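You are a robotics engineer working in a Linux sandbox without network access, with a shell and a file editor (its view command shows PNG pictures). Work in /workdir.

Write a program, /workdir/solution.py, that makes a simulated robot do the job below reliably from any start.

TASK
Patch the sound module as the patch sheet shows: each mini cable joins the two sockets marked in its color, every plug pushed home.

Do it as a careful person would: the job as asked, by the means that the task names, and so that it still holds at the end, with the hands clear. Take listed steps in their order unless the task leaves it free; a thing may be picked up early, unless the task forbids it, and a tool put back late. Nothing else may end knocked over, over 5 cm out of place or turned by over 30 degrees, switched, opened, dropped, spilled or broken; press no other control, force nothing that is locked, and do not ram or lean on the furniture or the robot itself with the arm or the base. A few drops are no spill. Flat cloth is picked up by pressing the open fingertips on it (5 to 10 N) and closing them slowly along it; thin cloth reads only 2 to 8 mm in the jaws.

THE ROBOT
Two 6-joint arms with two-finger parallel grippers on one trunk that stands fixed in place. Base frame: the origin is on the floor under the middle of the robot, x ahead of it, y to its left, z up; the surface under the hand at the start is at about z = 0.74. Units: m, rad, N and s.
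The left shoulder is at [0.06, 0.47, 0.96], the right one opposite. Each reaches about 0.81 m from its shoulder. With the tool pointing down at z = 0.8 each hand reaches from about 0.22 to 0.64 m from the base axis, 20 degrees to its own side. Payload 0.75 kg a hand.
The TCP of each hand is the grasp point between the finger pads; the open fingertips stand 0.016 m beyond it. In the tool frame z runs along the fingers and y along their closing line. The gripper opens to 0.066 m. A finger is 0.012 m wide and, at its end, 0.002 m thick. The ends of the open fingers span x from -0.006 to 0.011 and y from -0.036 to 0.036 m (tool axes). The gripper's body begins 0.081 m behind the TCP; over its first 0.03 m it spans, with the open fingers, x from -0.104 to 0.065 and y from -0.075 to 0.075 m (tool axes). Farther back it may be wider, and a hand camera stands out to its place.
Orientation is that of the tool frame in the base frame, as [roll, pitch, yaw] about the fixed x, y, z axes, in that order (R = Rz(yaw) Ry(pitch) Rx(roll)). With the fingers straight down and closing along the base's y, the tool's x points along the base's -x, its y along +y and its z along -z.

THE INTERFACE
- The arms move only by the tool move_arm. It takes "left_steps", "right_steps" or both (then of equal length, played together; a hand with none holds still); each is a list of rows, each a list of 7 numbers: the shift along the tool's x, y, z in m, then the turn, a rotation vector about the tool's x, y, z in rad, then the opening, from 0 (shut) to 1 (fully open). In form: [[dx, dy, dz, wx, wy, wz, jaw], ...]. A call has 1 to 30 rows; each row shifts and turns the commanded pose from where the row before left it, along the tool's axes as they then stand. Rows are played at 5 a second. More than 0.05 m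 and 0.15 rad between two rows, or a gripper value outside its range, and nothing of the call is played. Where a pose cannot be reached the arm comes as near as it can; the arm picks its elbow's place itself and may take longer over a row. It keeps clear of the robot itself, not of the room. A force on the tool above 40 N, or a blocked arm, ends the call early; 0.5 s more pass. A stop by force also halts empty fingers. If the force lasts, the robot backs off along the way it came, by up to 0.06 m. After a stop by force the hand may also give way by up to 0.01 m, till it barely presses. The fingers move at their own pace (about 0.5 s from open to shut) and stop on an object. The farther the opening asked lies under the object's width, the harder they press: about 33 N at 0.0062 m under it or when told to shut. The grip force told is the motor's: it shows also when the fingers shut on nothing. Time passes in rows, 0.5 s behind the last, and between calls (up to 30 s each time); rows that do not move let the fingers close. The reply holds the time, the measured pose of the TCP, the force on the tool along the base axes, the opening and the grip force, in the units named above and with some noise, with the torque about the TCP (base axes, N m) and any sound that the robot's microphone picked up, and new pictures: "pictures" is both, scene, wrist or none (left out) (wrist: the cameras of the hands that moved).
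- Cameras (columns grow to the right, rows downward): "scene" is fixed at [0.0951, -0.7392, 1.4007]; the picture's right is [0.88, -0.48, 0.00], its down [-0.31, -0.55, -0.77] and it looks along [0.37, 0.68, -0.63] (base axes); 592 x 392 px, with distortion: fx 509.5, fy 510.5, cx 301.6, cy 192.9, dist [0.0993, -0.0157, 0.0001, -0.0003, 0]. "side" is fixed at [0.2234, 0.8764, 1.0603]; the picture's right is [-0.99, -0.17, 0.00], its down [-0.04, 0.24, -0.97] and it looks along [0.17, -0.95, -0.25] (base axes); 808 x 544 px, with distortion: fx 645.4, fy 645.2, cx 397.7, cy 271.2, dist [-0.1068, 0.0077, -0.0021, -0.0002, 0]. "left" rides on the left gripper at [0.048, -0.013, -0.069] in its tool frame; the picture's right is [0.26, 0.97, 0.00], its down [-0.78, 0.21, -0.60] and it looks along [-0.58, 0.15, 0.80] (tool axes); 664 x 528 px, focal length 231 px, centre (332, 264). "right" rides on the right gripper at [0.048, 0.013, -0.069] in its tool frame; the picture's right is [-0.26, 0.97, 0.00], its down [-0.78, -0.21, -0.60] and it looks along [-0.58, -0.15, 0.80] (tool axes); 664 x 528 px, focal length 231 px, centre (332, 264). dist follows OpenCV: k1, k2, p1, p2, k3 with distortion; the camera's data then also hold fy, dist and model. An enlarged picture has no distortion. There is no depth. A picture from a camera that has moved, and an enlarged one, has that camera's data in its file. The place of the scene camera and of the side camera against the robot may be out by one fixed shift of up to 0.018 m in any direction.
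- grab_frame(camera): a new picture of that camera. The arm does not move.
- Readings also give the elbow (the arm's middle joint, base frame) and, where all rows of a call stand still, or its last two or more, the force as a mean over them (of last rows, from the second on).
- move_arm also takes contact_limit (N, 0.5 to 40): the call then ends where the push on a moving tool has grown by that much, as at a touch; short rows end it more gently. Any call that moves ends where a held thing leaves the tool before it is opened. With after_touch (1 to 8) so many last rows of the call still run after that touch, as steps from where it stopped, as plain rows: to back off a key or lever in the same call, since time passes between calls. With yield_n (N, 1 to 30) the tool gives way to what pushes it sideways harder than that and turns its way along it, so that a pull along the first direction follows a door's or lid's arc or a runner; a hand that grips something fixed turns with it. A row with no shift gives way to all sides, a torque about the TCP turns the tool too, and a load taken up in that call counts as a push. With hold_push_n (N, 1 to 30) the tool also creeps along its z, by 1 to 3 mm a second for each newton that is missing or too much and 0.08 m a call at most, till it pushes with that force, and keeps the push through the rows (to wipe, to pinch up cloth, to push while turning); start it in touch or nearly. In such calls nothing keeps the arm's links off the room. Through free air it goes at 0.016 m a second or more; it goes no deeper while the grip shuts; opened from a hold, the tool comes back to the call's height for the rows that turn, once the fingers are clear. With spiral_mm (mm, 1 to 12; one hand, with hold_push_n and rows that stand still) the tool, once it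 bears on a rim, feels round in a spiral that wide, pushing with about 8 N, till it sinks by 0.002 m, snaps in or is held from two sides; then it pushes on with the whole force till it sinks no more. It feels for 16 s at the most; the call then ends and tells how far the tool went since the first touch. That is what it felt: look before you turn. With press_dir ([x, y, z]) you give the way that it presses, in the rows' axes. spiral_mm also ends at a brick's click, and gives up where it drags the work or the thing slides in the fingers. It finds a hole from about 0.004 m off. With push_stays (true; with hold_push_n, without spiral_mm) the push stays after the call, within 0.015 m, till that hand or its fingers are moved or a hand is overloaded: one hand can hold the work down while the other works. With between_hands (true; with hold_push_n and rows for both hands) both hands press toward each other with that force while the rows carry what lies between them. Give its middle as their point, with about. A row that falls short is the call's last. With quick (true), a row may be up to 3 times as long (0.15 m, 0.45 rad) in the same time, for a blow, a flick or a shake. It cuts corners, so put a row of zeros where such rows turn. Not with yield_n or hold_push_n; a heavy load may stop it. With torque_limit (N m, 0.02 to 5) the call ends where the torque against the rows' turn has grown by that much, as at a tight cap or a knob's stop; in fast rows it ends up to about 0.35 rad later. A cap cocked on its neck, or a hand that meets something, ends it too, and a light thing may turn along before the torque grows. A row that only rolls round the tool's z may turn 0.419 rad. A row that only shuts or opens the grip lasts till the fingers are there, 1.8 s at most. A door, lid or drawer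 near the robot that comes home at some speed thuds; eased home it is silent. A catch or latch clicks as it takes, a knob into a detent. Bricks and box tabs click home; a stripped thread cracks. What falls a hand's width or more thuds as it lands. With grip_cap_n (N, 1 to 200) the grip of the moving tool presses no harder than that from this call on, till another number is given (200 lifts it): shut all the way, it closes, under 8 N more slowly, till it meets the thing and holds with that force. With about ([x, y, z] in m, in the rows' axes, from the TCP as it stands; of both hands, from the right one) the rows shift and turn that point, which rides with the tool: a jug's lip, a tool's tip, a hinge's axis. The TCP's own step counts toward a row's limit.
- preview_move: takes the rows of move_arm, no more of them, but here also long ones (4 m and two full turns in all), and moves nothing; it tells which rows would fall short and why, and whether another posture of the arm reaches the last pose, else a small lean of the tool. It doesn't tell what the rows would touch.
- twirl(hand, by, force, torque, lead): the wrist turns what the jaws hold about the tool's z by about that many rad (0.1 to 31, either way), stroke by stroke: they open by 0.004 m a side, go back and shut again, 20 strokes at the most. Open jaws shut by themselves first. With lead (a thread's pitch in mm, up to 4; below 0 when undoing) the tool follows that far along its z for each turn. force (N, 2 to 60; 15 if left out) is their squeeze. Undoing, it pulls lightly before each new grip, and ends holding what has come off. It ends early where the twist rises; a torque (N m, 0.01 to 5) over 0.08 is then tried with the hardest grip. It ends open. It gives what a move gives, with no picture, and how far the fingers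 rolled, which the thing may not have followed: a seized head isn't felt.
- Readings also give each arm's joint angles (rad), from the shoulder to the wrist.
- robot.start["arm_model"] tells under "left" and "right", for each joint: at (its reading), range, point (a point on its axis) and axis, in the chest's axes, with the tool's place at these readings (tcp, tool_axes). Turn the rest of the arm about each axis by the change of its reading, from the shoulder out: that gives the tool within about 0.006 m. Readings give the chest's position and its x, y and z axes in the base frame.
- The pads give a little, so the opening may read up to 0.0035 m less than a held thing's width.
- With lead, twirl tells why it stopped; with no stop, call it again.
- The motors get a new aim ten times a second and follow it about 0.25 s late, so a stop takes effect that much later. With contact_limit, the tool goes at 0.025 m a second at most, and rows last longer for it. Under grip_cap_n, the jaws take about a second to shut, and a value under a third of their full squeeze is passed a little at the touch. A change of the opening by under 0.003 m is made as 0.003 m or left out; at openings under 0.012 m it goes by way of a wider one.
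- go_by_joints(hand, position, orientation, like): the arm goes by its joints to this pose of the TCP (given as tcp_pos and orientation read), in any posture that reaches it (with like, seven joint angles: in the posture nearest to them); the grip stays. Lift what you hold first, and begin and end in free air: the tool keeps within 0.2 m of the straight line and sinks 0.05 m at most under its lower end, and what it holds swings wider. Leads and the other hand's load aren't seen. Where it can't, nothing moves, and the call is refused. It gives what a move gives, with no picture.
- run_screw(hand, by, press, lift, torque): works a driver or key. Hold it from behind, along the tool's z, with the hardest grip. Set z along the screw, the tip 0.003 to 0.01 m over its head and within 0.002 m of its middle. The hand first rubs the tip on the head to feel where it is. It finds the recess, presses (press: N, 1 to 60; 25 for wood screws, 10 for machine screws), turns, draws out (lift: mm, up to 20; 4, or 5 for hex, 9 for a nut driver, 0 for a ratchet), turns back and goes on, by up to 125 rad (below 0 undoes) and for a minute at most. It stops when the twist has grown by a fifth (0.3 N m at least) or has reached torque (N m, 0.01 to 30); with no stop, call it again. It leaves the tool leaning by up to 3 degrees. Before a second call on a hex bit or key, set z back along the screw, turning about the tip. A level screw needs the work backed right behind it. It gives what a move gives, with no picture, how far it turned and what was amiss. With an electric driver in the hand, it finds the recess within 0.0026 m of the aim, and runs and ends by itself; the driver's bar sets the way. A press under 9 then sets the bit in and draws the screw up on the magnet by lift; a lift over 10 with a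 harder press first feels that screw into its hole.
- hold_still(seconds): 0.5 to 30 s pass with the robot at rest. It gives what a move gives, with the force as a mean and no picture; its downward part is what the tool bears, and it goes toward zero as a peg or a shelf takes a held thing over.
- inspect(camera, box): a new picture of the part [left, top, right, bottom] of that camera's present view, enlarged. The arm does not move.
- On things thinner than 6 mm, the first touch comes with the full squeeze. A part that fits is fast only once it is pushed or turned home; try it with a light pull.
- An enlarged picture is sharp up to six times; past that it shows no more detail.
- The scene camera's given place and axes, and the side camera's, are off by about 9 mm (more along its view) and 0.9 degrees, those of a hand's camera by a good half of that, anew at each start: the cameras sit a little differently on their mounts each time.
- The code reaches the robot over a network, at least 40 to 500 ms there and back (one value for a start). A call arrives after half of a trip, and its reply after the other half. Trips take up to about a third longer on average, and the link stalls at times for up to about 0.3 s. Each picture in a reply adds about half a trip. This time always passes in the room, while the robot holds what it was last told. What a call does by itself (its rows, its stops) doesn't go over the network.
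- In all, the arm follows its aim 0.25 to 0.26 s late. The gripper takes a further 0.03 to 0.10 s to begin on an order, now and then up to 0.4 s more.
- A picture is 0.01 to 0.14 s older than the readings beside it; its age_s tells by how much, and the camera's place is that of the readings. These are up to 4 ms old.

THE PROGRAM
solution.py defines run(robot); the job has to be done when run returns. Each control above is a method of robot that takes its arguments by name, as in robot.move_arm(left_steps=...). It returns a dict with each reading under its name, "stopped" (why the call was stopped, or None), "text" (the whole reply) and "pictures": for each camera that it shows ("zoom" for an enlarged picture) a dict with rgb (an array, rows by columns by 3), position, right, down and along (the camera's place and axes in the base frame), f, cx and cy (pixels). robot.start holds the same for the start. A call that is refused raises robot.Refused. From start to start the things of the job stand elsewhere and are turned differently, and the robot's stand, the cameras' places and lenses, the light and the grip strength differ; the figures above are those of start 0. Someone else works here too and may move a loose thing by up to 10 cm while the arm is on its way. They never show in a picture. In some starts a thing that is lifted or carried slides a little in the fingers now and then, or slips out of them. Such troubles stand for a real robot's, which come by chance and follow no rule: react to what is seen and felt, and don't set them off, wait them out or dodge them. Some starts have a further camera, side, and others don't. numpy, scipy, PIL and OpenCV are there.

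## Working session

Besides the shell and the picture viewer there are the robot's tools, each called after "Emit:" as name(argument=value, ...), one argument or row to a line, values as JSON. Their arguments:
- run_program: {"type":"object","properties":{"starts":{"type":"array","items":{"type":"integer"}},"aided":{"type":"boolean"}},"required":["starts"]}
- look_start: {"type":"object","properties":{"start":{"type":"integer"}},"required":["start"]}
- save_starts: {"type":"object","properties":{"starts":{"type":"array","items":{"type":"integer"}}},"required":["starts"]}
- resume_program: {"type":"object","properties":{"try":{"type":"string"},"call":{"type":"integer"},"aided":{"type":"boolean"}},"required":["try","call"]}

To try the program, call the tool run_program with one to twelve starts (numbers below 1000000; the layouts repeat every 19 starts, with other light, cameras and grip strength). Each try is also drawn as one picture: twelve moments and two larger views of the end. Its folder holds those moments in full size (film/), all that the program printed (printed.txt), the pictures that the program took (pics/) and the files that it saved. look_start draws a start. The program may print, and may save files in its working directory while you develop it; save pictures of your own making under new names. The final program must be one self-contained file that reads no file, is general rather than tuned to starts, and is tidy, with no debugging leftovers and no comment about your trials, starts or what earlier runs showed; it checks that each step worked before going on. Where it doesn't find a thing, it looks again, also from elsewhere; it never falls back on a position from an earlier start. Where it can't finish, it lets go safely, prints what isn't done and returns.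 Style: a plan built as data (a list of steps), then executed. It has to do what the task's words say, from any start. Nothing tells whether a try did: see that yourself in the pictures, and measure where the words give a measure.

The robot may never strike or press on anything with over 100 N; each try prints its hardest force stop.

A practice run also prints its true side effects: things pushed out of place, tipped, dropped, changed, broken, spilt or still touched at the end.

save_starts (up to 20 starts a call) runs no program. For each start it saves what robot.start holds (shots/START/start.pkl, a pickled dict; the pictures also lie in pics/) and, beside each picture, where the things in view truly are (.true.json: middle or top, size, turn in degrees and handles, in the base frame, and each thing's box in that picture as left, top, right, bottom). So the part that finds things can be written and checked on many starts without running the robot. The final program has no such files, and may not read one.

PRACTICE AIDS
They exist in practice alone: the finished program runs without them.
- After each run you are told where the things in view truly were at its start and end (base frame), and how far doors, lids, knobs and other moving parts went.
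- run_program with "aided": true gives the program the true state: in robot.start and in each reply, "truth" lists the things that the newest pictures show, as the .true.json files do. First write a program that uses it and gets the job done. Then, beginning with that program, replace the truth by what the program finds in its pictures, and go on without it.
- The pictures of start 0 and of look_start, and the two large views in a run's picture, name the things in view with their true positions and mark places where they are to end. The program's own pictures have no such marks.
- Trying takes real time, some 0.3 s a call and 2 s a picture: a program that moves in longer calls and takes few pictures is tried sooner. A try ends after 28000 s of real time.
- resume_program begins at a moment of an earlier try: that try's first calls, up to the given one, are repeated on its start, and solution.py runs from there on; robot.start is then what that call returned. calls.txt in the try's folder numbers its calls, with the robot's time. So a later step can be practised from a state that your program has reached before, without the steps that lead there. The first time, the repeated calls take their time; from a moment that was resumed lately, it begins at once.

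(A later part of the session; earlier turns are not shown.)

```bash
cd /workdir && cat src/c_picture.py src/d_board.py src/e_plug.py
```

```text
# ------------------------------------------------------------------ pictures

# Colours as (log red/green, log blue/green).
COLOURS = {"green": (-0.29, -0.42), "yellow": (0.28, -1.12), "red": (1.0, -0.26),
           "purple": (0.38, 0.35), "blue": (-0.15, 0.19), "orange": (0.7, -0.9)}
BACKGROUND = [(0.04, -0.05), (0.12, -0.22), (0.26, -0.48), (0.38, -0.62), (0.47, -0.5), (0.3, -0.25), (0, -0.25)]


def sample(image, pixels):
    """The image's values at pixel positions of any array shape."""
    shape = pixels.shape[:-1]
    grid = np.clip(pixels, -1e4, 1e4).astype(np.float32).reshape(-1, shape[-1], 2)
    values = cv2.remap(image, grid[..., 0], grid[..., 1], cv2.INTER_LINEAR, borderMode=cv2.BORDER_REPLICATE)
    return values.reshape(shape + image.shape[2:])


def blur(image, sigma):
    return cv2.GaussianBlur(image.astype(np.float32), (0, 0), sigma)


def peaks(scores, offsets):
    """For each row of scores: the offset of its peak, between samples, and the peak's height."""
    k = np.clip(scores.argmax(1), 1, len(offsets) - 2)
    before, top, after = (scores[np.arange(len(k)), k + i] for i in (-1, 0, 1))
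    part = np.clip(0.5 * (before - after) / np.minimum(before - 2 * top + after, -1e-9), -1, 1)
    return offsets[k] + part * (offsets[1] - offsets[0]), top


def colour_tables():
    """For each colour, a table from chroma (50 cells a unit, 0 in the middle) to likeness, 0 to 1."""
    chroma = np.stack(np.meshgrid(*[np.arange(-100, 101) / 50] * 2), -1)[:, :, None]
    gaps = {name: length(chroma - np.outer((0.8, 1, 1.2), colour)).min(2) for name, colour in COLOURS.items()}
    background = length(chroma - BACKGROUND).min(2)
    rivals = {name: np.min([background] + [gaps[other] for other in gaps if other != name], 0) for name in gaps}
    return {name: np.clip(0.5 + 1.1 * (rivals[name] - gaps[name]) / (rivals[name] + gaps[name]), 0, 1).astype(np.float32)
            for name in gaps}


COLOUR_TABLES = colour_tables()


class Picture:
    """A hand camera's picture, with its pinhole model and its pose in the base frame."""

    def __init__(self, data):
        self.rgb, self.focus = data["rgb"], data["f"]
        self.centre = np.array([data["cx"], data["cy"]]) - 0.5
        self.size = np.array(self.rgb.shape[1::-1])
        axes = Rotation.from_matrix(np.transpose([data["right"], data["down"], data["along"]]))
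        self.pose = frame(axes.as_matrix(), data["position"])
        self.smooth = blur(self.rgb, 0.8) + 12
        self.level = 0.5 * (self.smooth.min(2) + self.smooth.mean(2))
        self.hidden = np.zeros(self.level.shape, np.uint8)

    def pixel(self, points):
        return points[..., :2] / np.maximum(points[..., 2:], 1e-4) * self.focus + self.centre

    def ray(self, pixels):
        slope = (pixels - self.centre) / self.focus
        return unit(np.concatenate([slope, np.ones_like(slope[..., :1])], -1))

    def slope(self, points, across):
        """How far points move across the picture, in given directions, per metre of their shift."""
        depth = points[:, 2:]
        return np.c_[across, -(across * points[:, :2]).sum(1, keepdims=True) / depth] * self.focus / depth

    def shows(self, pixels, border=1):
        return ((pixels >= border) & (pixels <= self.size - 1 - border)).all(-1)

    def hide(self, corners):
        """Mark what lies behind the hull of these points as hidden."""
        cv2.fillConvexPoly(self.hidden, cv2.convexHull(self.pixel(corners).round().astype(np.int32)), 1)

    def clear(self, pixels):
        return sample(self.hidden, pixels) == 0

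    def likeness(self, colour):
        """How much each pixel looks like this colour, from 0 to 1."""
        chroma = np.log(self.smooth[..., ::2] / self.smooth[..., 1:2])
        return sample(COLOUR_TABLES[colour], 100 + 50 * chroma)


# ------------------------------------------- the panel, the sheet, the fingers

TABLE_Z, PANEL_Z = 0.74, 0.785
SHEET_SLOPE, SHEET_FOOT, SHEET_TOP, SHEET_SIDE = 61 * DEG, -0.204, 0.097, 0.21
# Sockets as (row, column): row 0 is at the front, column 0 on the left.
SOCKETS = [(row, column) for row in range(3) for column in range(6) if row < 2 or column > 3]


def edge(start, end, light, count):
    """Rows of (point, tangent, direction to the light side) along a straight edge."""
    return np.c_[np.linspace(start, end, count), np.tile([*unit(np.subtract(end, start)), *light], (count, 1))]


def edge_pixels(picture, pose, edges):
    """Pixels of edge points, their normals in the picture, and pixels per metre across them."""
    points, tangents, light = edges[:, :3], edges[:, 3:6], edges[:, 6:]
    seen = picture.pixel(carry(pose, points))
    across = unit((picture.pixel(carry(pose, points + 1e-4 * tangents)) - seen)[:, ::-1] * (1, -1))
    scale = ((picture.pixel(carry(pose, points + 1e-4 * light)) - seen) * across).sum(1) * 1e4
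    return seen, across * np.sign(scale)[:, None], abs(scale)


def fit_edges(picture, pose, edges, reaches, stiffness=(1e4,) * 3 + (1e2,) * 3, anchor=None):
    """Pull a rigid model's edges onto the picture's: its pose in the camera, hits and hit rate."""
    offsets = np.linspace(-1, 1, 25)
    for reach in reaches:
        seen, across, scale = edge_pixels(picture, pose, edges)
        shown = picture.shows(seen, 4) & (carry(pose, edges[:, :3])[:, 2] > 0.02) & picture.clear(seen)
        if shown.sum() < 20:
            return pose, 0, 0
        points, seen, across = edges[shown, :3], seen[shown], across[shown]
        span = np.maximum(scale[shown] * reach, 2.5)
        line = seen[:, None] + across[:, None] * np.outer(span, offsets)[..., None]
        light, dark = (sample(picture.level, line + sign * across[:, None]) for sign in (1, -1))
        rise = (light - dark) / light.mean(1, keepdims=True)
        offset, strength = peaks(rise * (1 - 0.4 * offsets ** 2), offsets)
        found, sharp = seen + across * (offset * span)[:, None], strength > 0.08
        for narrowing in 0.7 ** np.arange(6):
            placed = carry(pose, points)
            miss = ((found - picture.pixel(placed)) * across).sum(1)
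            slope = picture.slope(placed, across)
            weight = sharp / (1 + (miss / np.maximum(0.4, 0.5 * span * narrowing)) ** 2) ** 2
            pose = stepped(pose, np.c_[slope, np.cross(placed, slope)], miss, weight, stiffness, anchor)
    hits = sharp & (abs(miss) < 0.8)
    return pose, hits.sum(), hits.mean()


def stepped(pose, slopes, misses, weights, stiffness, anchor=None):
    """The pose after one least-squares step; a stiffness holds it toward the anchor."""
    drift = np.eye(4) if anchor is None else pose @ inverse(anchor)
    pull = slopes.T * weights
    step = np.linalg.solve(pull @ slopes + np.diag(stiffness),
                           pull @ misses - stiffness * np.r_[drift[:3, 3], rotation_vector(drift)])
    return frame(rotation(step[3:]), step[:3]) @ pose


class Board:
    """A light, flat face with the sockets as dark dots, column lines, headers and a border.

    Its frame has x along the columns, y to the left and z out of the face.
    """

    def __init__(self, pitch, radius, header, back, side):
        self.pitch, self.radius = np.array(pitch), radius
        self.dots = np.array([[(r - 1) * pitch[0], (2.5 - c) * pitch[1], 0] for r, c in SOCKETS])
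        turns = about(Z, np.arange(16) * np.pi / 8)
        edges = [np.c_[dot + radius * turns[..., 0], turns[..., 1], turns[..., 0]] for dot in self.dots]
        front, rear = header + 0.004, back - 0.005
        for sign in (-1, 1):
            for y in np.arange(-2, 3) * pitch[1] + sign * 0.0004:
                edges.append(edge((front, y, 0), (rear, y, 0), sign * Y, 10))
            edges.append(edge((front, sign * side, 0), (rear, sign * side, 0), -sign * Y, 20))
        for y in (np.arange(6) - 2.5) * pitch[1]:
            edges.append(edge((header, y - 0.4 * pitch[1], 0), (header, y + 0.4 * pitch[1], 0), X, 8))
        self.edges = np.vstack(edges + [edge((back, -0.95 * side, 0), (back, 0.95 * side, 0), -X, 30)])

    def dot(self, socket):
        return self.dots[SOCKETS.index(socket)]

    def fit(self, picture, pose):
        return fit_edges(picture, pose, self.edges, (0.003, 0.002, 0.001, 0.001))

    def dark_dots(self, picture, guess, spread):
        """Places in the guessed plane where the picture shows dots of the right size."""
        cell = self.radius / 6
        half = self.pitch * (1.6, 3.1) + spread
        x, y = np.meshgrid(*(np.arange(-h, h, cell / 2) for h in half), indexing="ij")
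        pixels = picture.pixel(carry(guess, np.stack([x, y, 0 * x], -1)))
        flat = np.where(picture.shows(pixels), np.log(sample(picture.level, pixels)), 0)
        flat = blur(cv2.resize(flat, None, fx=0.5, fy=0.5, interpolation=cv2.INTER_AREA), 0.8)
        cells = np.stack(np.indices(flat.shape)[::-1], -1)
        contrast = np.sort([sample(flat, cells + 8.5 * way) - sample(flat, cells + 4 * way)
                            for way in about(Z, np.arange(12) * np.pi / 6)[:, :2, 0]], 0).clip(None, 0.6)
        score = contrast[1] - 0.3 * (contrast[10] - contrast[1]) + 0.1 * contrast.mean(0).clip(0)
        tops = np.argwhere((score == cv2.dilate(score, np.ones((11, 11)))) & (score > 0.04))
        return (tops[np.argsort(-score[tuple(tops.T)])[:40]] + 0.25) * cell - half

    @staticmethod
    def pose_from_dots(picture, guess, dots, pixels):
        pose, dots, across = guess, np.repeat(dots, 2, 0), np.tile(np.eye(2), (len(dots), 1))
        for narrowing in 0.6 ** np.arange(8):
            placed = carry(pose, dots)
            metres = placed[:, 2] / picture.focus
            miss = ((np.repeat(pixels, 2, 0) - picture.pixel(placed)) * across).sum(1) * metres
            slope = picture.slope(placed, across) * metres[:, None]
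            weight = 1 / (1 + (miss / (0.03 * narrowing + 0.001)) ** 2)
            pose = stepped(pose, np.c_[slope, np.cross(placed, slope)], miss, weight, (1e-3,) * 3 + (1e-4,) * 3, guess)
        return pose

    def find(self, picture, guess, spread):
        """The board's pose in the camera's frame, within spread of the guess, or None."""
        places = self.dark_dots(picture, guess, spread)
        seen, model = places @ (1, 1j), self.dots[:, :2] @ (1, 1j)
        matches = set()
        for a, b in itertools.permutations(seen, 2):
            twist = (b - a) / (1j * self.pitch[1])
            if abs(abs(twist) - 1) > 0.25 or abs(np.angle(twist)) > 0.45:
                continue
            for dot in model[abs(model - a) < 1.3 * spread]:
                gaps = abs((a + twist * (model - dot))[:, None] - seen)
                near = gaps.min(1) < 0.005 + 0.05 * abs(model - dot)
                if near.sum() >= 3:
                    matches.add(tuple(np.where(near, gaps.argmin(1), -1)))
        steps = [step for step in (seen[:5, None] - model).ravel() if abs(step) < min(spread, 0.045)]
        fits = [self.fit(picture, guess @ shift((step.real, step.imag, 0))) for step in [0j] + steps[:5]]
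        for match in map(np.array, sorted(matches, key=lambda m: m.count(-1))[:4]):
            pixels = picture.pixel(carry(guess, np.c_[places, 0 * seen.real][match[match >= 0]]))
            fits.append(self.fit(picture, self.pose_from_dots(picture, guess, self.dots[match >= 0], pixels)))
        best = max(fits, key=lambda fit: fit[1])
        # The pattern repeats: where the guess is loose, the neighbouring readings must fit worse.
        for _ in range(3 if spread > 0.02 else 0):
            rivals = [self.fit(picture, best[0] @ shift([*step, 0]))
                      for step in [(0, 1), (0, -1), (1, 0), (-1, 0)] * self.pitch]
            if max(fit[1] for fit in rivals) <= best[1]:
                break
            best = max(rivals, key=lambda fit: fit[1])
        self.last = best  # DEV
        return best[0] if best[1] >= (70 if spread > 0.02 else 30) and best[2] >= 0.42 else None


PANEL = Board((0.046, 0.048), 0.0061, header=-0.0761, back=0.073, side=0.1485)
SHEET = Board((0.0472, 0.0622), 0.0085, header=-0.0747, back=0.064, side=0.188)


def finger_edges(opening, sign):
    """The outline of one finger's end as the hand's camera sees it, in the tool frame."""
    edges = np.vstack([edge((0.0008, 0, 0.016), (0.0075, 0, 0.016), Z, 6),
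                       edge((-0.0013, 0, 0.014), (-0.0071, 0, -0.019), -X, 14),
                       edge((0.0117, -0.0012, 0.010), (0.0155, 0.0042, -0.006), X + Y, 10)])
    edges[:, 1] += opening / 2
    return edges * np.tile((1, sign, 1), 3)


def finger_corners(opening, sign):
    """Points whose hull is what one finger hides from the hand's camera."""
    corners = np.array([(-0.001, 0, 0.0165), (0.009, 0, 0.0165), (-0.013, 0, -0.052),
                        (0.023, 0.015, -0.038), (0, 0.04, -0.05)])
    return (corners + opening / 2 * Y) * (1, sign, 1)


def find_mount(picture, mount, opening):
    """The camera's true pose in the tool frame, from where it sees the open fingertips; or None."""
    edges = np.vstack([finger_edges(opening, sign) for sign in (-1, 1)])
    tool = inverse(mount)
    across = 3 * edge_pixels(picture, tool, edges)[1]
    shifts = np.transpose(combinations(*[np.linspace(-0.012, 0.012, 19)] * 3))
    pixels = picture.pixel(carry(tool, edges[:, :3]) + shifts[:, None])
    contrast = np.log(sample(picture.level, pixels + across) / sample(picture.level, pixels - across))
    best = shift(shifts[contrast.clip(-0.5, 0.7).sum(1).argmax()]) @ tool
    pose, _, rate = fit_edges(picture, best, edges, (0.002, 0.001, 0.001), (1e4,) * 3 + (5e3,) * 3, tool)
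    return inverse(pose) if rate > 0.7 else None


# --------------------------------------------------------------------- plugs
# A plug's frame has its origin at the pin's tip and its z along the pin, away from the cable.

PIN, BARREL_END, PLUG_END = 0.014, 0.040, 0.050
PIN_RADIUS, BARREL_RADIUS = 0.00175, 0.0055
PLUG_MIDDLE = 0.027


def plug_frame(point, axis, back=0.0):
    """The frame of a plug whose axis passes through point, so far back from its tip."""
    return frame(aligning(Z, axis), point + back * axis)


def on_axis(plug, back):
    return plug[:3, 3] - np.multiply.outer(back, plug[:3, 2])


def plug_radius(back):
    return np.interp(back, (0, 0.0025, PIN, PIN + 1e-6, BARREL_END, BARREL_END + 1e-6, PLUG_END, PLUG_END + 1e-6),
                     (0.001, PIN_RADIUS, PIN_RADIUS, BARREL_RADIUS, BARREL_RADIUS, 0.0045, 0.0028, PIN_RADIUS))


SIDE_BACKS = np.r_[np.linspace(0.0152, 0.0388, 12), np.linspace(0.0415, 0.0488, 4), np.linspace(0.0035, 0.011, 4)]
RIM_ANGLES = np.array([-60, -50, -40, -30, 30, 40, 50, 60]) * DEG
ON_PIN = np.r_[np.tile(SIDE_BACKS < PIN, 2), np.zeros(len(RIM_ANGLES), bool)]
ON_RIM = np.arange(len(ON_PIN)) >= 2 * len(SIDE_BACKS)


def plug_outline(plug, inner=False):
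    """Points of a plug's silhouette, seen from the origin, and their outward directions.

    They lie on both sides and on the front rim; inner asks for the rim's near arc, which
    lies inside the silhouette when the front face shows.
    """
    tip, axis = plug[:3, 3], plug[:3, 2]
    side = unit(np.cross(axis, tip))
    near = np.cross(axis, side)
    radius = plug_radius(SIDE_BACKS)[:, None]
    lean = radius / abs(tip @ near)
    points = [on_axis(plug, SIDE_BACKS) + radius * (sign * side * np.sqrt(1 - lean.clip(0, 1) ** 2) + lean * near)
              for sign in (-1, 1)]
    rim = on_axis(plug, PIN)
    bulge = near if inner or rim @ axis > 0 else -near
    points.append(rim + BARREL_RADIUS * (np.outer(np.sin(RIM_ANGLES), side) + np.outer(np.cos(RIM_ANGLES), bulge)))
    return np.vstack(points), np.repeat([-side, side, axis], [len(part) for part in points], 0)


def nudged(plug, step):
    """The plug shifted by step[:3] and turned about its middle by step[3:]."""
    return plug_frame(on_axis(plug, PLUG_MIDDLE) + step[:3], unit(plug[:3, 2] + plug[:3, :2] @ step[3:]), PLUG_MIDDLE)


def fit_plug(picture, likeness, plug, plane, slack):
    """Fit a plug's silhouette to the picture: its frame in the camera and the share that matches.

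    The plug is expected in the plane z = 0 of the given frame, within slack (metres, radians).
    """
    offsets, steps = np.linspace(-1, 1, 33), np.diag([1e-5] * 3 + [1e-3] * 2)
    for reach in (0.005, 0.003, 0.0015, 0.001, 0.0008):
        points, ways = plug_outline(plug)
        if not points[:, 2].min() > 0.03:
            return plug, 0
        seen, scale = picture.pixel(points), picture.focus / points[:, 2].mean()
        outward = unit(picture.pixel(points + 1e-4 * ways) - seen)[:, None]
        span, step = max(reach * scale, 2.5), max(reach * scale / 16, 0.7)
        lines = np.array([picture.pixel(plug_outline(plug, True)[0]), seen])[:, :, None] + outward * span * offsets[:, None]
        inner, outer = (sample(picture.smooth, lines + sign * step * outward) for sign in (-1, 1))
        contrast = np.sqrt(length(inner - outer) / length(inner).mean(2, keepdims=True)).mean(0)
        inner, outer = (sample(likeness, line + sign * (step + 1.8) * outward) for line, sign in zip(lines, (-1, 1)))
        gate = np.where(ON_PIN[:, None], 0.5 * (reach < 0.002), np.clip(inner - 0.7 * outer, 0, 0.7) / 0.7)
        offset, strength = peaks(contrast * gate * (1 - 0.3 * offsets ** 2), offsets)
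        shown = picture.shows(seen, 3) & picture.clear(seen)
        found, sharp = seen + outward[:, 0] * (offset * span)[:, None], shown & (strength > 0.08)
        noise = 0.25 + 0.00004 * scale

        def misses(plug):
            across = ((picture.pixel(plug_outline(plug)[0]) - found) * outward[:, 0]).sum(1)
            height = (on_axis(plug, PLUG_MIDDLE) - plane[:3, 3]) @ plane[:3, 2]
            return np.r_[across / noise, height / slack[0], plug[:3, 2] @ plane[:3, 2] / slack[1]]

        for narrowing in (1, 0.5, 0.25, 0.15):
            miss = misses(plug)
            slopes = np.transpose([(misses(nudged(plug, step)) - miss) / step.max() for step in steps])
            width = max(1.5, 0.6 * span * narrowing / noise)
            weight = np.r_[sharp * np.where(ON_PIN, 0.15, 0.3) / (1 + (miss[:-2] / width) ** 2) ** 2, 1, 1]
            pull = slopes.T * weight * (1 if reach < 0.002 else np.r_[np.full(len(sharp), width ** -2), 1, 1])
            plug = nudged(plug, -np.linalg.solve(pull @ slopes + np.diag([1e4] * 3 + [10] * 2), pull @ miss))
    hits = sharp & (abs(misses(plug)[:-2]) < 3)
    fit_plug.last = found, hits, shown  # DEV
    if (hits & ON_RIM).sum() < 3 or (hits & ~ON_PIN).sum() < 14:
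        return plug, 0
    return plug, hits[~ON_PIN].sum() / shown[~ON_PIN].sum()


@functools.cache
def plug_template(angle, cell):
    """Weights that reward a plug's colour on its body and punish it around; centred on its middle."""
    half = int(0.034 / cell) + 1
    x, y = (np.indices((6 * half + 3,) * 2) - (3 * half + 1)) * cell / 3
    back = PLUG_MIDDLE - x * np.cos(angle) - y * np.sin(angle)
    aside = abs(y * np.cos(angle) - x * np.sin(angle))
    body = (back > PIN) & (back < 0.058) & (aside < plug_radius(back))
    around = (back > 0.005) & (back < 0.058) & (aside < 0.0095) & ((back < PIN - 0.001) | (aside > plug_radius(back) + 0.001))
    weights = (body / body.sum() - around / around.sum()).astype(np.float32)
    return 9 * cv2.resize(weights, (2 * half + 1,) * 2, interpolation=cv2.INTER_AREA)


def spot_plugs(picture, likeness, plane, spread, swing, scales):
    """Rough frames of plug-shaped patches in a plane, the likeliest first.

    They lie within spread of the plane's origin and point within swing of its x.
    """
    cell = 0.0014
    axis = np.arange(-spread - 0.035, spread + 0.035, cell)
    x, y = np.meshgrid(axis, axis, indexing="ij")
    points = carry(plane, np.stack([x, y, 0 * x], -1))
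    pixels = picture.pixel(points)
    soft = blur(likeness, max(0.3, 0.4 * cell * picture.focus / length(plane[:3, 3])))
    flat = sample(soft, pixels) * picture.shows(pixels) * (np.hypot(x, y) < spread + 0.035)
    rows, columns = np.nonzero(blur(flat, 2) > 0.55)
    if not len(rows):
        return []
    window = np.s_[max(0, rows.min() - 25):rows.max() + 25, max(0, columns.min() - 25):columns.max() + 25]
    flat, points = flat[window], points[window]
    angles = np.arange(-swing, swing + 0.01, 12 * DEG)
    kinds = list(itertools.product(angles, scales))
    scores = np.array([cv2.filter2D(flat, -1, plug_template(angle, cell / scale)) for angle, scale in kinds])
    best = scores.max(0)
    tops = np.argwhere((best == cv2.dilate(best, np.ones((13, 13)))) & (best > 0.33))
    plugs = []
    for i, j in tops[np.argsort(-best[tuple(tops.T)])[:4]]:
        angle, scale = kinds[scores[:, i, j].argmax()]
        plugs.append(plug_frame(points[i, j] / scale, plane[:3, :3] @ about(Z, angle)[:, 0], PLUG_MIDDLE))
    return plugs
```

```bash
cd /workdir && cat src/f_world.py src/h_survey.py; cat dev/hook.py dev/d1.py build.py; cat exp/mock.py
```

```text
# ------------------------------------------------------------------ obstacles

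class World:
    """What is known of the room: boxes for the arms to keep clear of."""

    def __init__(self):
        self.panel = self.sheet = None
        self.wiring = {}  # for each colour, the two sockets that it is to join
        self.seated = {}  # for each socket that has a plug, its colour

    def place_panel(self, sightings):
        turn = np.mean([rotation_vector(panel)[2] for panel in sightings])
        self.panel = frame(about(Z, turn), [*np.mean(sightings, 0)[:2, 3], PANEL_Z])

    def socket(self, socket):
        return carry(self.panel, PANEL.dot(socket))

    def plug_box(self, socket):
        return frame(self.panel[:3, :3], self.socket(socket) + 0.024 * Z), (0.005, 0.005, 0.024)

    def boxes(self, but=None):
        """Poses and half sizes: the table, the robot's deck and bases, the module, its plugs and the sheet."""
        boxes = [(shift((0.7, 0, TABLE_Z - 0.1)), (0.6, 1.5, 0.1)), (shift((0, 0, 0.735)), (0.17, 0.65, 0.1))]
        boxes += [(shift((0.06, 0.47 * side, 0.92)), (0.08, 0.08, 0.09)) for side in (-1, 1)]
        if self.panel is not None:
            boxes += [(self.panel @ shift((-0.009, 0, -0.025)), (0.092, 0.166, 0.025)),
                      (self.panel @ shift((0.052, 0.048, 0.009)), (0.011, 0.083, 0.009))]
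            boxes += [self.plug_box(socket) for socket in self.seated if socket != but]
        if self.sheet is not None:
            half = (SHEET_TOP - SHEET_FOOT) / 2
            boxes.append((self.sheet @ shift((SHEET_FOOT + half, 0, -0.1)), (half, SHEET_SIDE, 0.1)))
        return boxes

    def gaps(self, arm, joints, opening=None, boxes=None):
        """For each posture, the arm's gap to each box (last axis); negative where they overlap."""
        centres, radii = arm.spheres(joints, opening)
        gaps = []
        for pose, half in boxes or self.boxes():
            beyond = abs((centres - pose[:3, 3]) @ pose[:3, :3]) - half
            gaps.append((length(beyond.clip(0)) + beyond.max(-1).clip(None, 0) - radii).min(-1))
        return np.stack(gaps, -1)


def crowding(gaps, room):
    """A cost that grows as gaps fall below room, and steeply where things overlap."""
    return (1 - gaps / room).clip(0) ** 2 + 300 * (-0.003 - gaps).clip(0)


def gap_between(arms, postures):
    """The least gap between the two arms, for each pair of postures."""
    (a, a_radii), (b, b_radii) = (arm.spheres(joints) for arm, joints in zip(arms, postures))
    return (length(a[..., :, None, :] - b[..., None, :, :]) - a_radii[:, None] - b_radii).min((-1, -2))


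def shortfall(gaps, wanted):
    """How far gaps along a way fall below what is wanted, or below what its two ends have."""
    return max(0, (np.minimum(wanted, np.minimum(gaps[0], gaps[-1])) - gaps).max())


# ------------------------------------------------------------- finding things

def levelled(camera, board, slope=0.0):
    """A board's pose in the base frame, with the tilt error of the camera's pose taken out."""
    seen = camera @ board
    up = seen[:3, :3] @ (np.sin(slope), 0, np.cos(slope))
    return shift(camera[:3, 3]) @ frame(aligning(up, Z)) @ shift(-camera[:3, 3]) @ seen


def plugs_in(picture, colour, plane, spread, swing, scales, slack):
    """Plugs of a colour in a picture, as frames in the base frame; plane is where to expect them."""
    likeness, plane = picture.likeness(colour), inverse(picture.pose) @ plane
    fits = [fit_plug(picture, likeness, plug, plane, slack)
            for plug in spot_plugs(picture, likeness, plane, spread, swing, scales)]
    return [picture.pose @ plug for plug, share in sorted(fits, key=lambda fit: -fit[1])
            if share > 0.58 and abs(carry(inverse(plane), on_axis(plug, PLUG_MIDDLE))[2]) < 0.06 + slack[0] / 3]


class Survey:
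    """Finds the module, the sheet and the loose cables with the hands' cameras."""

    def __init__(self, rig):
        self.rig, self.world, self.arms = rig, rig.world, rig.arms
        self.lying = {}

    def view(self, arm, target, distance, pitch=0.0):
        """Joints that point the hand at a target from a distance, near the wished pitch."""
        turns, tilts, rolls, ways = combinations(np.arange(-90, 91, 15) * DEG, np.arange(-15, 46, 7.5) * DEG,
                                                 np.arange(-90, 91, 30) * DEG, distance * np.array([1, 1.2, 1.45]))
        poses = frame(attitude(turns, pitch + tilts, rolls), target) @ shift(np.outer(-ways, Z) - 0.02 * X)
        wished = attitude(0, pitch)
        costs = 3 * length(poses[:, :3, 2] - wished[:, 2]) + length(poses[:, :3, 0] - wished[:, 0]) + 2 * ways / distance
        return self.rig.cheapest(arm, poses, costs, "a view", room=0.06)

    def find_module(self):
        """Find the panel from above, and see where each camera sits on its hand."""
        guess, panels, unseen = shift((0.43, 0, PANEL_Z)), [], list(self.arms)
        for pitch, x in ((8, 0.32), (-5, 0.3), (25, 0.34), (15, 0.26)):
            self.rig.route({arm: arm.solve(frame(attitude(0, pitch * DEG), (x, 0.13 * arm.side, 1.1)))[0]
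                            for arm in self.arms})
            for arm in self.arms:
                picture = self.rig.look(arm)
                mount = find_mount(picture, arm.mount, arm.opening) if arm in unseen else None
                if mount is not None:
                    arm.mount = mount
                    unseen.remove(arm)
                camera = arm.pose @ arm.mount
                panel = PANEL.find(picture, inverse(camera) @ guess, 0.17)
                if panel is not None:
                    panels.append(levelled(camera, panel))
            if len(panels) >= 2 and not unseen:
                break
        if unseen or not panels or np.ptp(panels, axis=0)[:3, 3].max() > 0.06:
            raise Trouble("the module was not seen clearly")
        self.world.place_panel(panels)

    def read_sheet(self):
        """Find the sheet behind the module and read which sockets each colour joins."""
        guess = frame(about(Y, -SHEET_SLOPE), self.world.panel[:3, 3] + (0.22, 0, 0.135))
        self.world.sheet = guess @ shift(0.04 * Z)
        for arm in sorted(self.arms, key=lambda arm: -arm.side * guess[1, 3]) * 2:
            other = self.rig.other(arm)
            self.rig.route({arm: self.view(arm, guess[:3, 3], 0.36, 60 * DEG), other: other.home})
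            picture = self.rig.look(arm, guess[:3, 3] - 0.02 * Z, 0.46)
            sheet = SHEET.find(picture, inverse(picture.pose) @ guess, 0.13)
            if sheet is None:
                continue
            guess = levelled(picture.pose, sheet, SHEET_SLOPE)
            guess[2, 3] = TABLE_Z - SHEET_FOOT * np.sin(SHEET_SLOPE)
            self.world.sheet = guess
            discs = picture.pixel(carry(sheet, SHEET.dots[:, None] + 0.004 * about(Z, np.arange(6))[..., 0]))
            if not (picture.shows(discs) & picture.clear(discs)).all():
                continue
            shares = {colour: sample(picture.likeness(colour), discs).mean(1) for colour in COLOURS}
            wiring = {colour: [socket for socket, part in zip(SOCKETS, share) if part > 0.6]
                      for colour, share in shares.items() if share.max() > 0.6}
            if wiring and all(len(sockets) == 2 for sockets in wiring.values()):
                self.world.wiring = wiring
                return
        raise Trouble("the patch sheet could not be read")

    def places(self):
        """Places to search: beside the module first, then all around it and on it."""
        return [carry(self.world.panel, (x, y, TABLE_Z - PANEL_Z))
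                for x, y in ((-0.05, 0.3), (-0.05, -0.3), (-0.15, 0.2), (-0.15, -0.2), (-0.15, 0), (0.08, 0.27),
                             (0.08, -0.27), (-0.14, 0.42), (-0.14, -0.42), (0.03, 0.45), (0.03, -0.45), (0, 0.08), (0, -0.08))]

    def note_plugs(self, picture, colour, place, spread, scales):
        """The plugs of a colour that lie around a place; remembers where they are."""
        plane = shift([*place[:2], TABLE_Z + 0.008])
        plugs = plugs_in(picture, colour, plane, spread, np.pi, scales, (0.015, 0.15))[:2]
        if plugs:
            self.lying[colour] = np.mean([on_axis(plug, PLUG_MIDDLE) for plug in plugs], 0)
        return plugs

    def find_cables(self):
        """Look at the table on both sides of the module and note where the plugs lie."""
        places = dict(zip(self.arms, self.places()))
        self.rig.route({arm: self.view(arm, place, 0.3, 5 * DEG) for arm, place in places.items()})
        for arm, place in places.items():
            picture = self.rig.look(arm, place, 0.46)
            for colour in self.world.wiring:
                self.note_plugs(picture, colour, place, 0.24, (1,))

    def search(self, colour):
        """Look for a cable where it fell or last lay, then all around; yields pictures and the plugs in them."""
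        known = [self.rig.dropped.pop(colour, None), self.lying.get(colour)]
        for place in [place for place in known if place is not None] + self.places():
            place = np.array([*place[:2], TABLE_Z])
            arm = min(self.arms, key=lambda arm: length(place - arm.shoulder))
            other = self.rig.other(arm)
            over_module = (abs(carry(inverse(self.world.panel), place)[:2]) < (0.13, 0.19)).all()
            arm.jaw = other.jaw = 1.0
            self.rig.route({arm: self.view(arm, place, 0.22 if over_module else 0.15), other: other.home})
            picture = self.rig.look(arm, place, 0.26)
            plugs = self.note_plugs(picture, colour, place, 0.16, (1, 1.2))
            if plugs:
                yield picture, plugs
import pickle, traceback, time, sys, os
np.set_printoptions(precision=4, suppress=True, linewidth=190)
import builtins
def print(*a, **k):
    with open('out.txt', 'a') as f: builtins.print(*a, file=f, **k)
def snapshot(job):
    return dict(world=dict(vars(job.world)), lying=dict(job.survey.lying), panel_seen=job.patching.panel_seen, dropped=dict(job.rig.dropped),
                arms=[{k: (dict(vars(v)) if k == 'grip' and v else v) for k, v in vars(a).items() if k != 'lens'} for a in job.arms])
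class Spy:
    def __init__(s, robot, n=0, start=None):
        s.r, s.n, s.job, s.start, s.Refused, s.t, s.cpu = robot, n, None, start or robot.start, robot.Refused, 0, 0
        pickle.dump(s.start, open('start.pkl', 'wb'))
    def __getattr__(s, name):
        def f(**kw):
            s.n += 1
            r = getattr(s.r, name)(**kw)
            if 'time' in r: s.t = r['time']
            if s.job:
                pickle.dump(dict(n=s.n, t=s.t, name=name, kw=kw, text=r['text'], truth=r.get('truth'), **snapshot(s.job)), open('log.pkl', 'ab'))
            if 'heard' in r['text']: print('   HEARD', s.n, r['text'][r['text'].index('heard'):][:60].split('\n')[0])
            if r.get('stopped'): print('   STOPPED', s.n, r['stopped'][:200])
            return r
        return f
def traced(obj, spy, names):
    for name in names:
        def wrap(f, name=name):
            def g(*a, **k):
                print(f'[{spy.n} t={spy.t:.0f} cpu={time.process_time():.0f}] {name}', *[(x.arm.name, x.socket, round(float(x.hold.angle) / DEG)) if isinstance(x, End) else x for x in a[:1] if isinstance(x, (str, End))])
                return f(*a, **k)
            return g
        if hasattr(obj, name): setattr(obj, name, wrap(getattr(obj, name)))
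STEPS = ['pick', 'take_hanging', 'plug_in', 'unplug', 'recover', 'finish', 'lay_down', 'check']
def spied(spy):
    job = spy.job = Job(spy)
    for o in (job, job.handling, job.patching): traced(o, spy, STEPS)
    return job
def fresh(robot): return spied(Spy(robot))
def resumed(robot, run, n):
    d = '/workdir/runs/' + run + '/'
    job = spied(Spy(robot, n, pickle.load(open(d + 'start.pkl', 'rb'))))
    f = open(d + 'log.pkl', 'rb'); out = open('log.pkl', 'ab')
    while True:
        try: e = pickle.load(f)
        except EOFError: break
        if e['n'] > n: break
        pickle.dump(e, out)
    out.close()
    vars(job.world).update(e['world']); job.survey.lying = e['lying']; job.patching.panel_seen = e['panel_seen']
    for a, v in zip(job.arms, e['arms']):
        vars(a).update(v)
        if a.grip: a.grip = Grip(**a.grip)
        if 'left_tcp_pos' in robot.start: a.read(robot.start)
    return job
def tb(): print(''.join(traceback.format_exception(sys.exc_info()[1], limit=-4))[-1200:])
def run(robot):
    job = fresh(robot)
    try:
        while (plan := job.plan()) and job.troubles.total() < 5:
            job.perform(plan)
        job.finish()
    except Exception: tb()
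import sys,glob
parts=sorted(glob.glob('/workdir/src/[a-z]_*.py'))
code=''.join(open(p).read() for p in parts)
open('/workdir/exp/core.py','w').write(code)
if len(sys.argv)>1:
    if sys.argv[1]=='final': code=''.join(l for l in code.splitlines(True) if '# DEV' not in l)
    else: code+='\n\n'+open('/workdir/dev/hook.py').read()+open(sys.argv[1]).read()
    compile(code,'solution.py','exec')
    open('/workdir/solution.py','w').write(code)
import sys; sys.path.insert(0,'/workdir/exp')
import core, pickle, time, traceback, numpy as np
from core import *
np.set_printoptions(precision=3, suppress=True, linewidth=190)
LAY=pickle.load(open('/workdir/exp/lay.pkl','rb'))
WIRING={'green':[(1,1),(1,2)],'yellow':[(1,0),(1,3)],'red':[(0,3),(2,4)],'purple':[(0,1),(1,4)],'blue':[(0,4),(2,5)],'orange':[(0,2),(1,5)]}
V='-v' in sys.argv
core.print=(lambda *a,**k: print(*a)) if V else (lambda *a,**k: print('    !',*a) if not str(a[0]).startswith(' ') else None)
class Fake:
    class Refused(Exception): pass
    def __init__(s,n):
        s.start=pickle.load(open(f'/workdir/shots/{n}/start.pkl','rb')); s.arms=[Arm(h,s.start) for h in HANDS]
        s.cmd={a.name:a.pose.copy() for a in s.arms}; s.t=0; s.job=None; s.worst={}; s.step=''; s.times={}; s.info=None
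    def tick(s,dt): s.t+=dt; s.times[s.step.split()[0]]=s.times.get(s.step.split()[0],0)+dt
    def reply(s,text=''):
        r=dict(text=text,stopped=None,time=s.t)
        for a in s.arms:
            T=a.links(a.joints)[0]
            r.update({a.name+'_tcp_pos':T[:3,3],a.name+'_orientation':Rotation.from_matrix(T[:3,:3]).as_euler('xyz'),a.name+'_opening':a.opening,a.name+'_wrist_force':[0,0,0]})
        return r
    def note(s,k,v):
        if v<s.worst.get(k,(9,))[0]: s.worst[k]=(round(float(v),3),s.step,s.info)
    def move_arm(s,**kw):
        n=max(len(kw.get(a.name+'_steps',[])) for a in s.arms); assert 1<=n<=30,n
        pressing=sys._getframe(2).f_code.co_name=='press'
        for i in range(n):
            for a in s.arms:
                if a.name+'_steps' in kw:
                    row=np.array(kw[a.name+'_steps'][i]); assert length(row[:3])<=.05 and length(row[3:6])<=.15 and 0<=row[6]<=1,(row,s.step)
                    s.cmd[a.name]=s.cmd[a.name]@frame(rotation(row[3:6]),row[:3]); q,m=a.solve(s.cmd[a.name])
                    a.joints=np.clip(a.joints,q-JOINT_PLAY,q+JOINT_PLAY); a.opening=row[6]*.066 or .0095
                    s.info=(a.name,[sys._getframe(k).f_code.co_name for k in (2,3,4)],i,n,q.round(2).tolist()); s.note('margin',m)
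                    if not pressing and s.job.world.panel is not None:
                        g=s.job.world.gaps(a,a.joints)
                        if 'pick' not in s.step: s.note('table',g[0])
                        s.note('deck',g[1:4].min()); s.note('module',g[4:6].min())
                        if len(g)>7: s.note('plugs',g[6:-1].min() if a.opening<.02 else 1)
                        if len(g)>6: s.note('sheet',g[-1])
            s.note('arms',gap_between(s.arms,[a.joints for a in s.arms]))
            if 'plug_in' in s.step: s.note('-tether',-s.job.rig.tether([a.links(a.joints)[0][None,:3,3] for a in s.arms])[0])
        s.tick(n/5+0.8)
        return s.reply('snap' if pressing and n==7 else '')
    def hold_still(s,seconds): s.tick(seconds+.3); return s.reply()
class Pic:
    def __init__(s,pose): s.pose=pose
    def likeness(s,c): return np.zeros((8,8),np.float32)
    def pixel(s,p): return p[...,:2]*0
def trial(n,seed=0):
    rng=np.random.default_rng(n+100*seed); L=LAY[n]; robot=Fake(n); job=robot.job=Job(robot)
    def look(arm,target=None,size=0):
        robot.tick(.4)
        if target is not None:
            px=arm.lens.pixel(carry(inverse(arm.pose@arm.mount),target)); robot.note('view',min(px.min(),(arm.lens.size-px).min())/1000)
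        return Pic(arm.pose@arm.mount)
    job.rig.look=look
    PANEL.find=lambda p,g,s: inverse(p.pose)@L['panel']; PANEL.last=(0,0,0); core.find_mount=lambda p,m,o: m
    def read_sheet():
        guess=frame(about(Y,-SHEET_SLOPE),job.world.panel[:3,3]+(0.22,0,0.135)); job.world.sheet=guess@shift(0.04*Z)
        arm=sorted(job.arms,key=lambda arm:-arm.side*guess[1,3])[0]; other=job.rig.other(arm)
        job.rig.route({arm:job.survey.view(arm,guess[:3,3],0.36,60*DEG),other:other.home}); job.world.sheet=L['sheet']; job.world.wiring=WIRING
    job.survey.read_sheet=read_sheet
    lying={c:[plug_frame(np.array(p),about(Z,np.radians(y-90))[:,0],0.025) for p,y in v.items()] for c,v in L['plugs'].items()}
    for c in WIRING: lying.setdefault(c,[plug_frame(np.array([.38,-.4,.745]),-X,.025)])
    hang={}
    def plugs_in(picture,colour,plane,spread,*a):
        holders=[a for a in job.arms if a.grip]
        if 'unplug' in robot.step: return [plug_frame(job.world.socket(k),-Z,PIN) for k,c in job.world.seated.items() if c==colour]
        if holders:
            if spread>.04: hang[0]=plug_frame(np.array([.31,0,HANGING_Z])+rng.normal(size=3)*(.025,.025,.01),unit(-Z+rng.normal(size=3)*.12),PLUG_MIDDLE)
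            return [hang[0]]
        return [p for p in lying[colour] if length(on_axis(p,PLUG_MIDDLE)[:2]-plane[:2,3])<spread+.01]
    core.plugs_in=plugs_in
    def fit_grip(arm,picture):
        g=arm.grip
        if not hasattr(g,'seen'): g.seen=1; g.plug=plug_frame(on_axis(g.plug,.033),unit(g.plug[:3,2]+(.03,0,-.03)+rng.normal(size=3)*(.03,.1,.03)),.033+rng.normal()*.0015)
        return True
    core.fit_grip=fit_grip
    t0=time.process_time()
    def named(step):
        def f(*a):
            robot.step=f"{step.action.__name__} {step.subject} "+' '.join(f'{e.arm.name[0]}{e.socket}{round(float(e.hold.angle)/DEG)}' for e in a[:1] if isinstance(e,End))
            if V: print(robot.step)
            step.action(*a)
        return step._replace(action=f)
    while plan:=job.plan(): job.perform([named(s) for s in plan])
    robot.step='finish'; job.finish()
    print(n,'seated',len(job.world.seated),'t',round(robot.t),'cpu',round(time.process_time()-t0),dict(job.troubles))
    lim=dict(margin=-.03,table=.005,deck=.01,module=.001,plugs=.003,sheet=.01,arms=.02,view=.03); lim["-tether"]=-.31
    print('    ',{k:v for k,v in robot.worst.items() if v[0]<lim[k]})
    return robot
Arm.give=lambda s,f: np.zeros(6)
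if __name__=='__main__':
    for n in [int(a) for a in sys.argv[1:] if a.isdigit()] or range(19):
        try: r=trial(n)
        except Exception: print(n,traceback.format_exc(limit=-3))
    print({k:round(v) for k,v in r.times.items()})
```

```bash
cd /workdir; ls runs; ls exp dev
```

```text
002_start10
003_start0
004_start0
005_start0
006_start0
007_start0
008_start1
008_start2
009_start0
010_start0
011_start0
011_start1
011_start2
011_start3
011_start4
011_start5
011_start6
011_start7
011_start8
011_start9
012_start0
013_start0
014_start0
015_start0
016_start0
017_start0
018_start0
019_start0
020_start0
020_start1
020_start2
021_start0
021_start1
021_start2
022_start0
022_start1
022_start9
023_start0
023_start1
023_start2
023_start3
dev:
d1.py
hook.py
k.py
r.py
survey0.py

exp:
D.npy
__pycache__
cam.py
core.py
ds.py
dv.py
fr.py
fr2.py
geo.py
lay.pkl
lay.py
lib.py
mock.py
mod0.pkl
mod0.py
mont.py
newfit.py
sheet0.py
t1.py
t10.py
t11.py
t12.py
t13.py
t14.py
t15.py
t16.py
t17.py
t18.py
t19.py
t2.py
t3.py
t4.py
t5.py
t6.py
t7.py
t8.py
t9.py
vis.py
```

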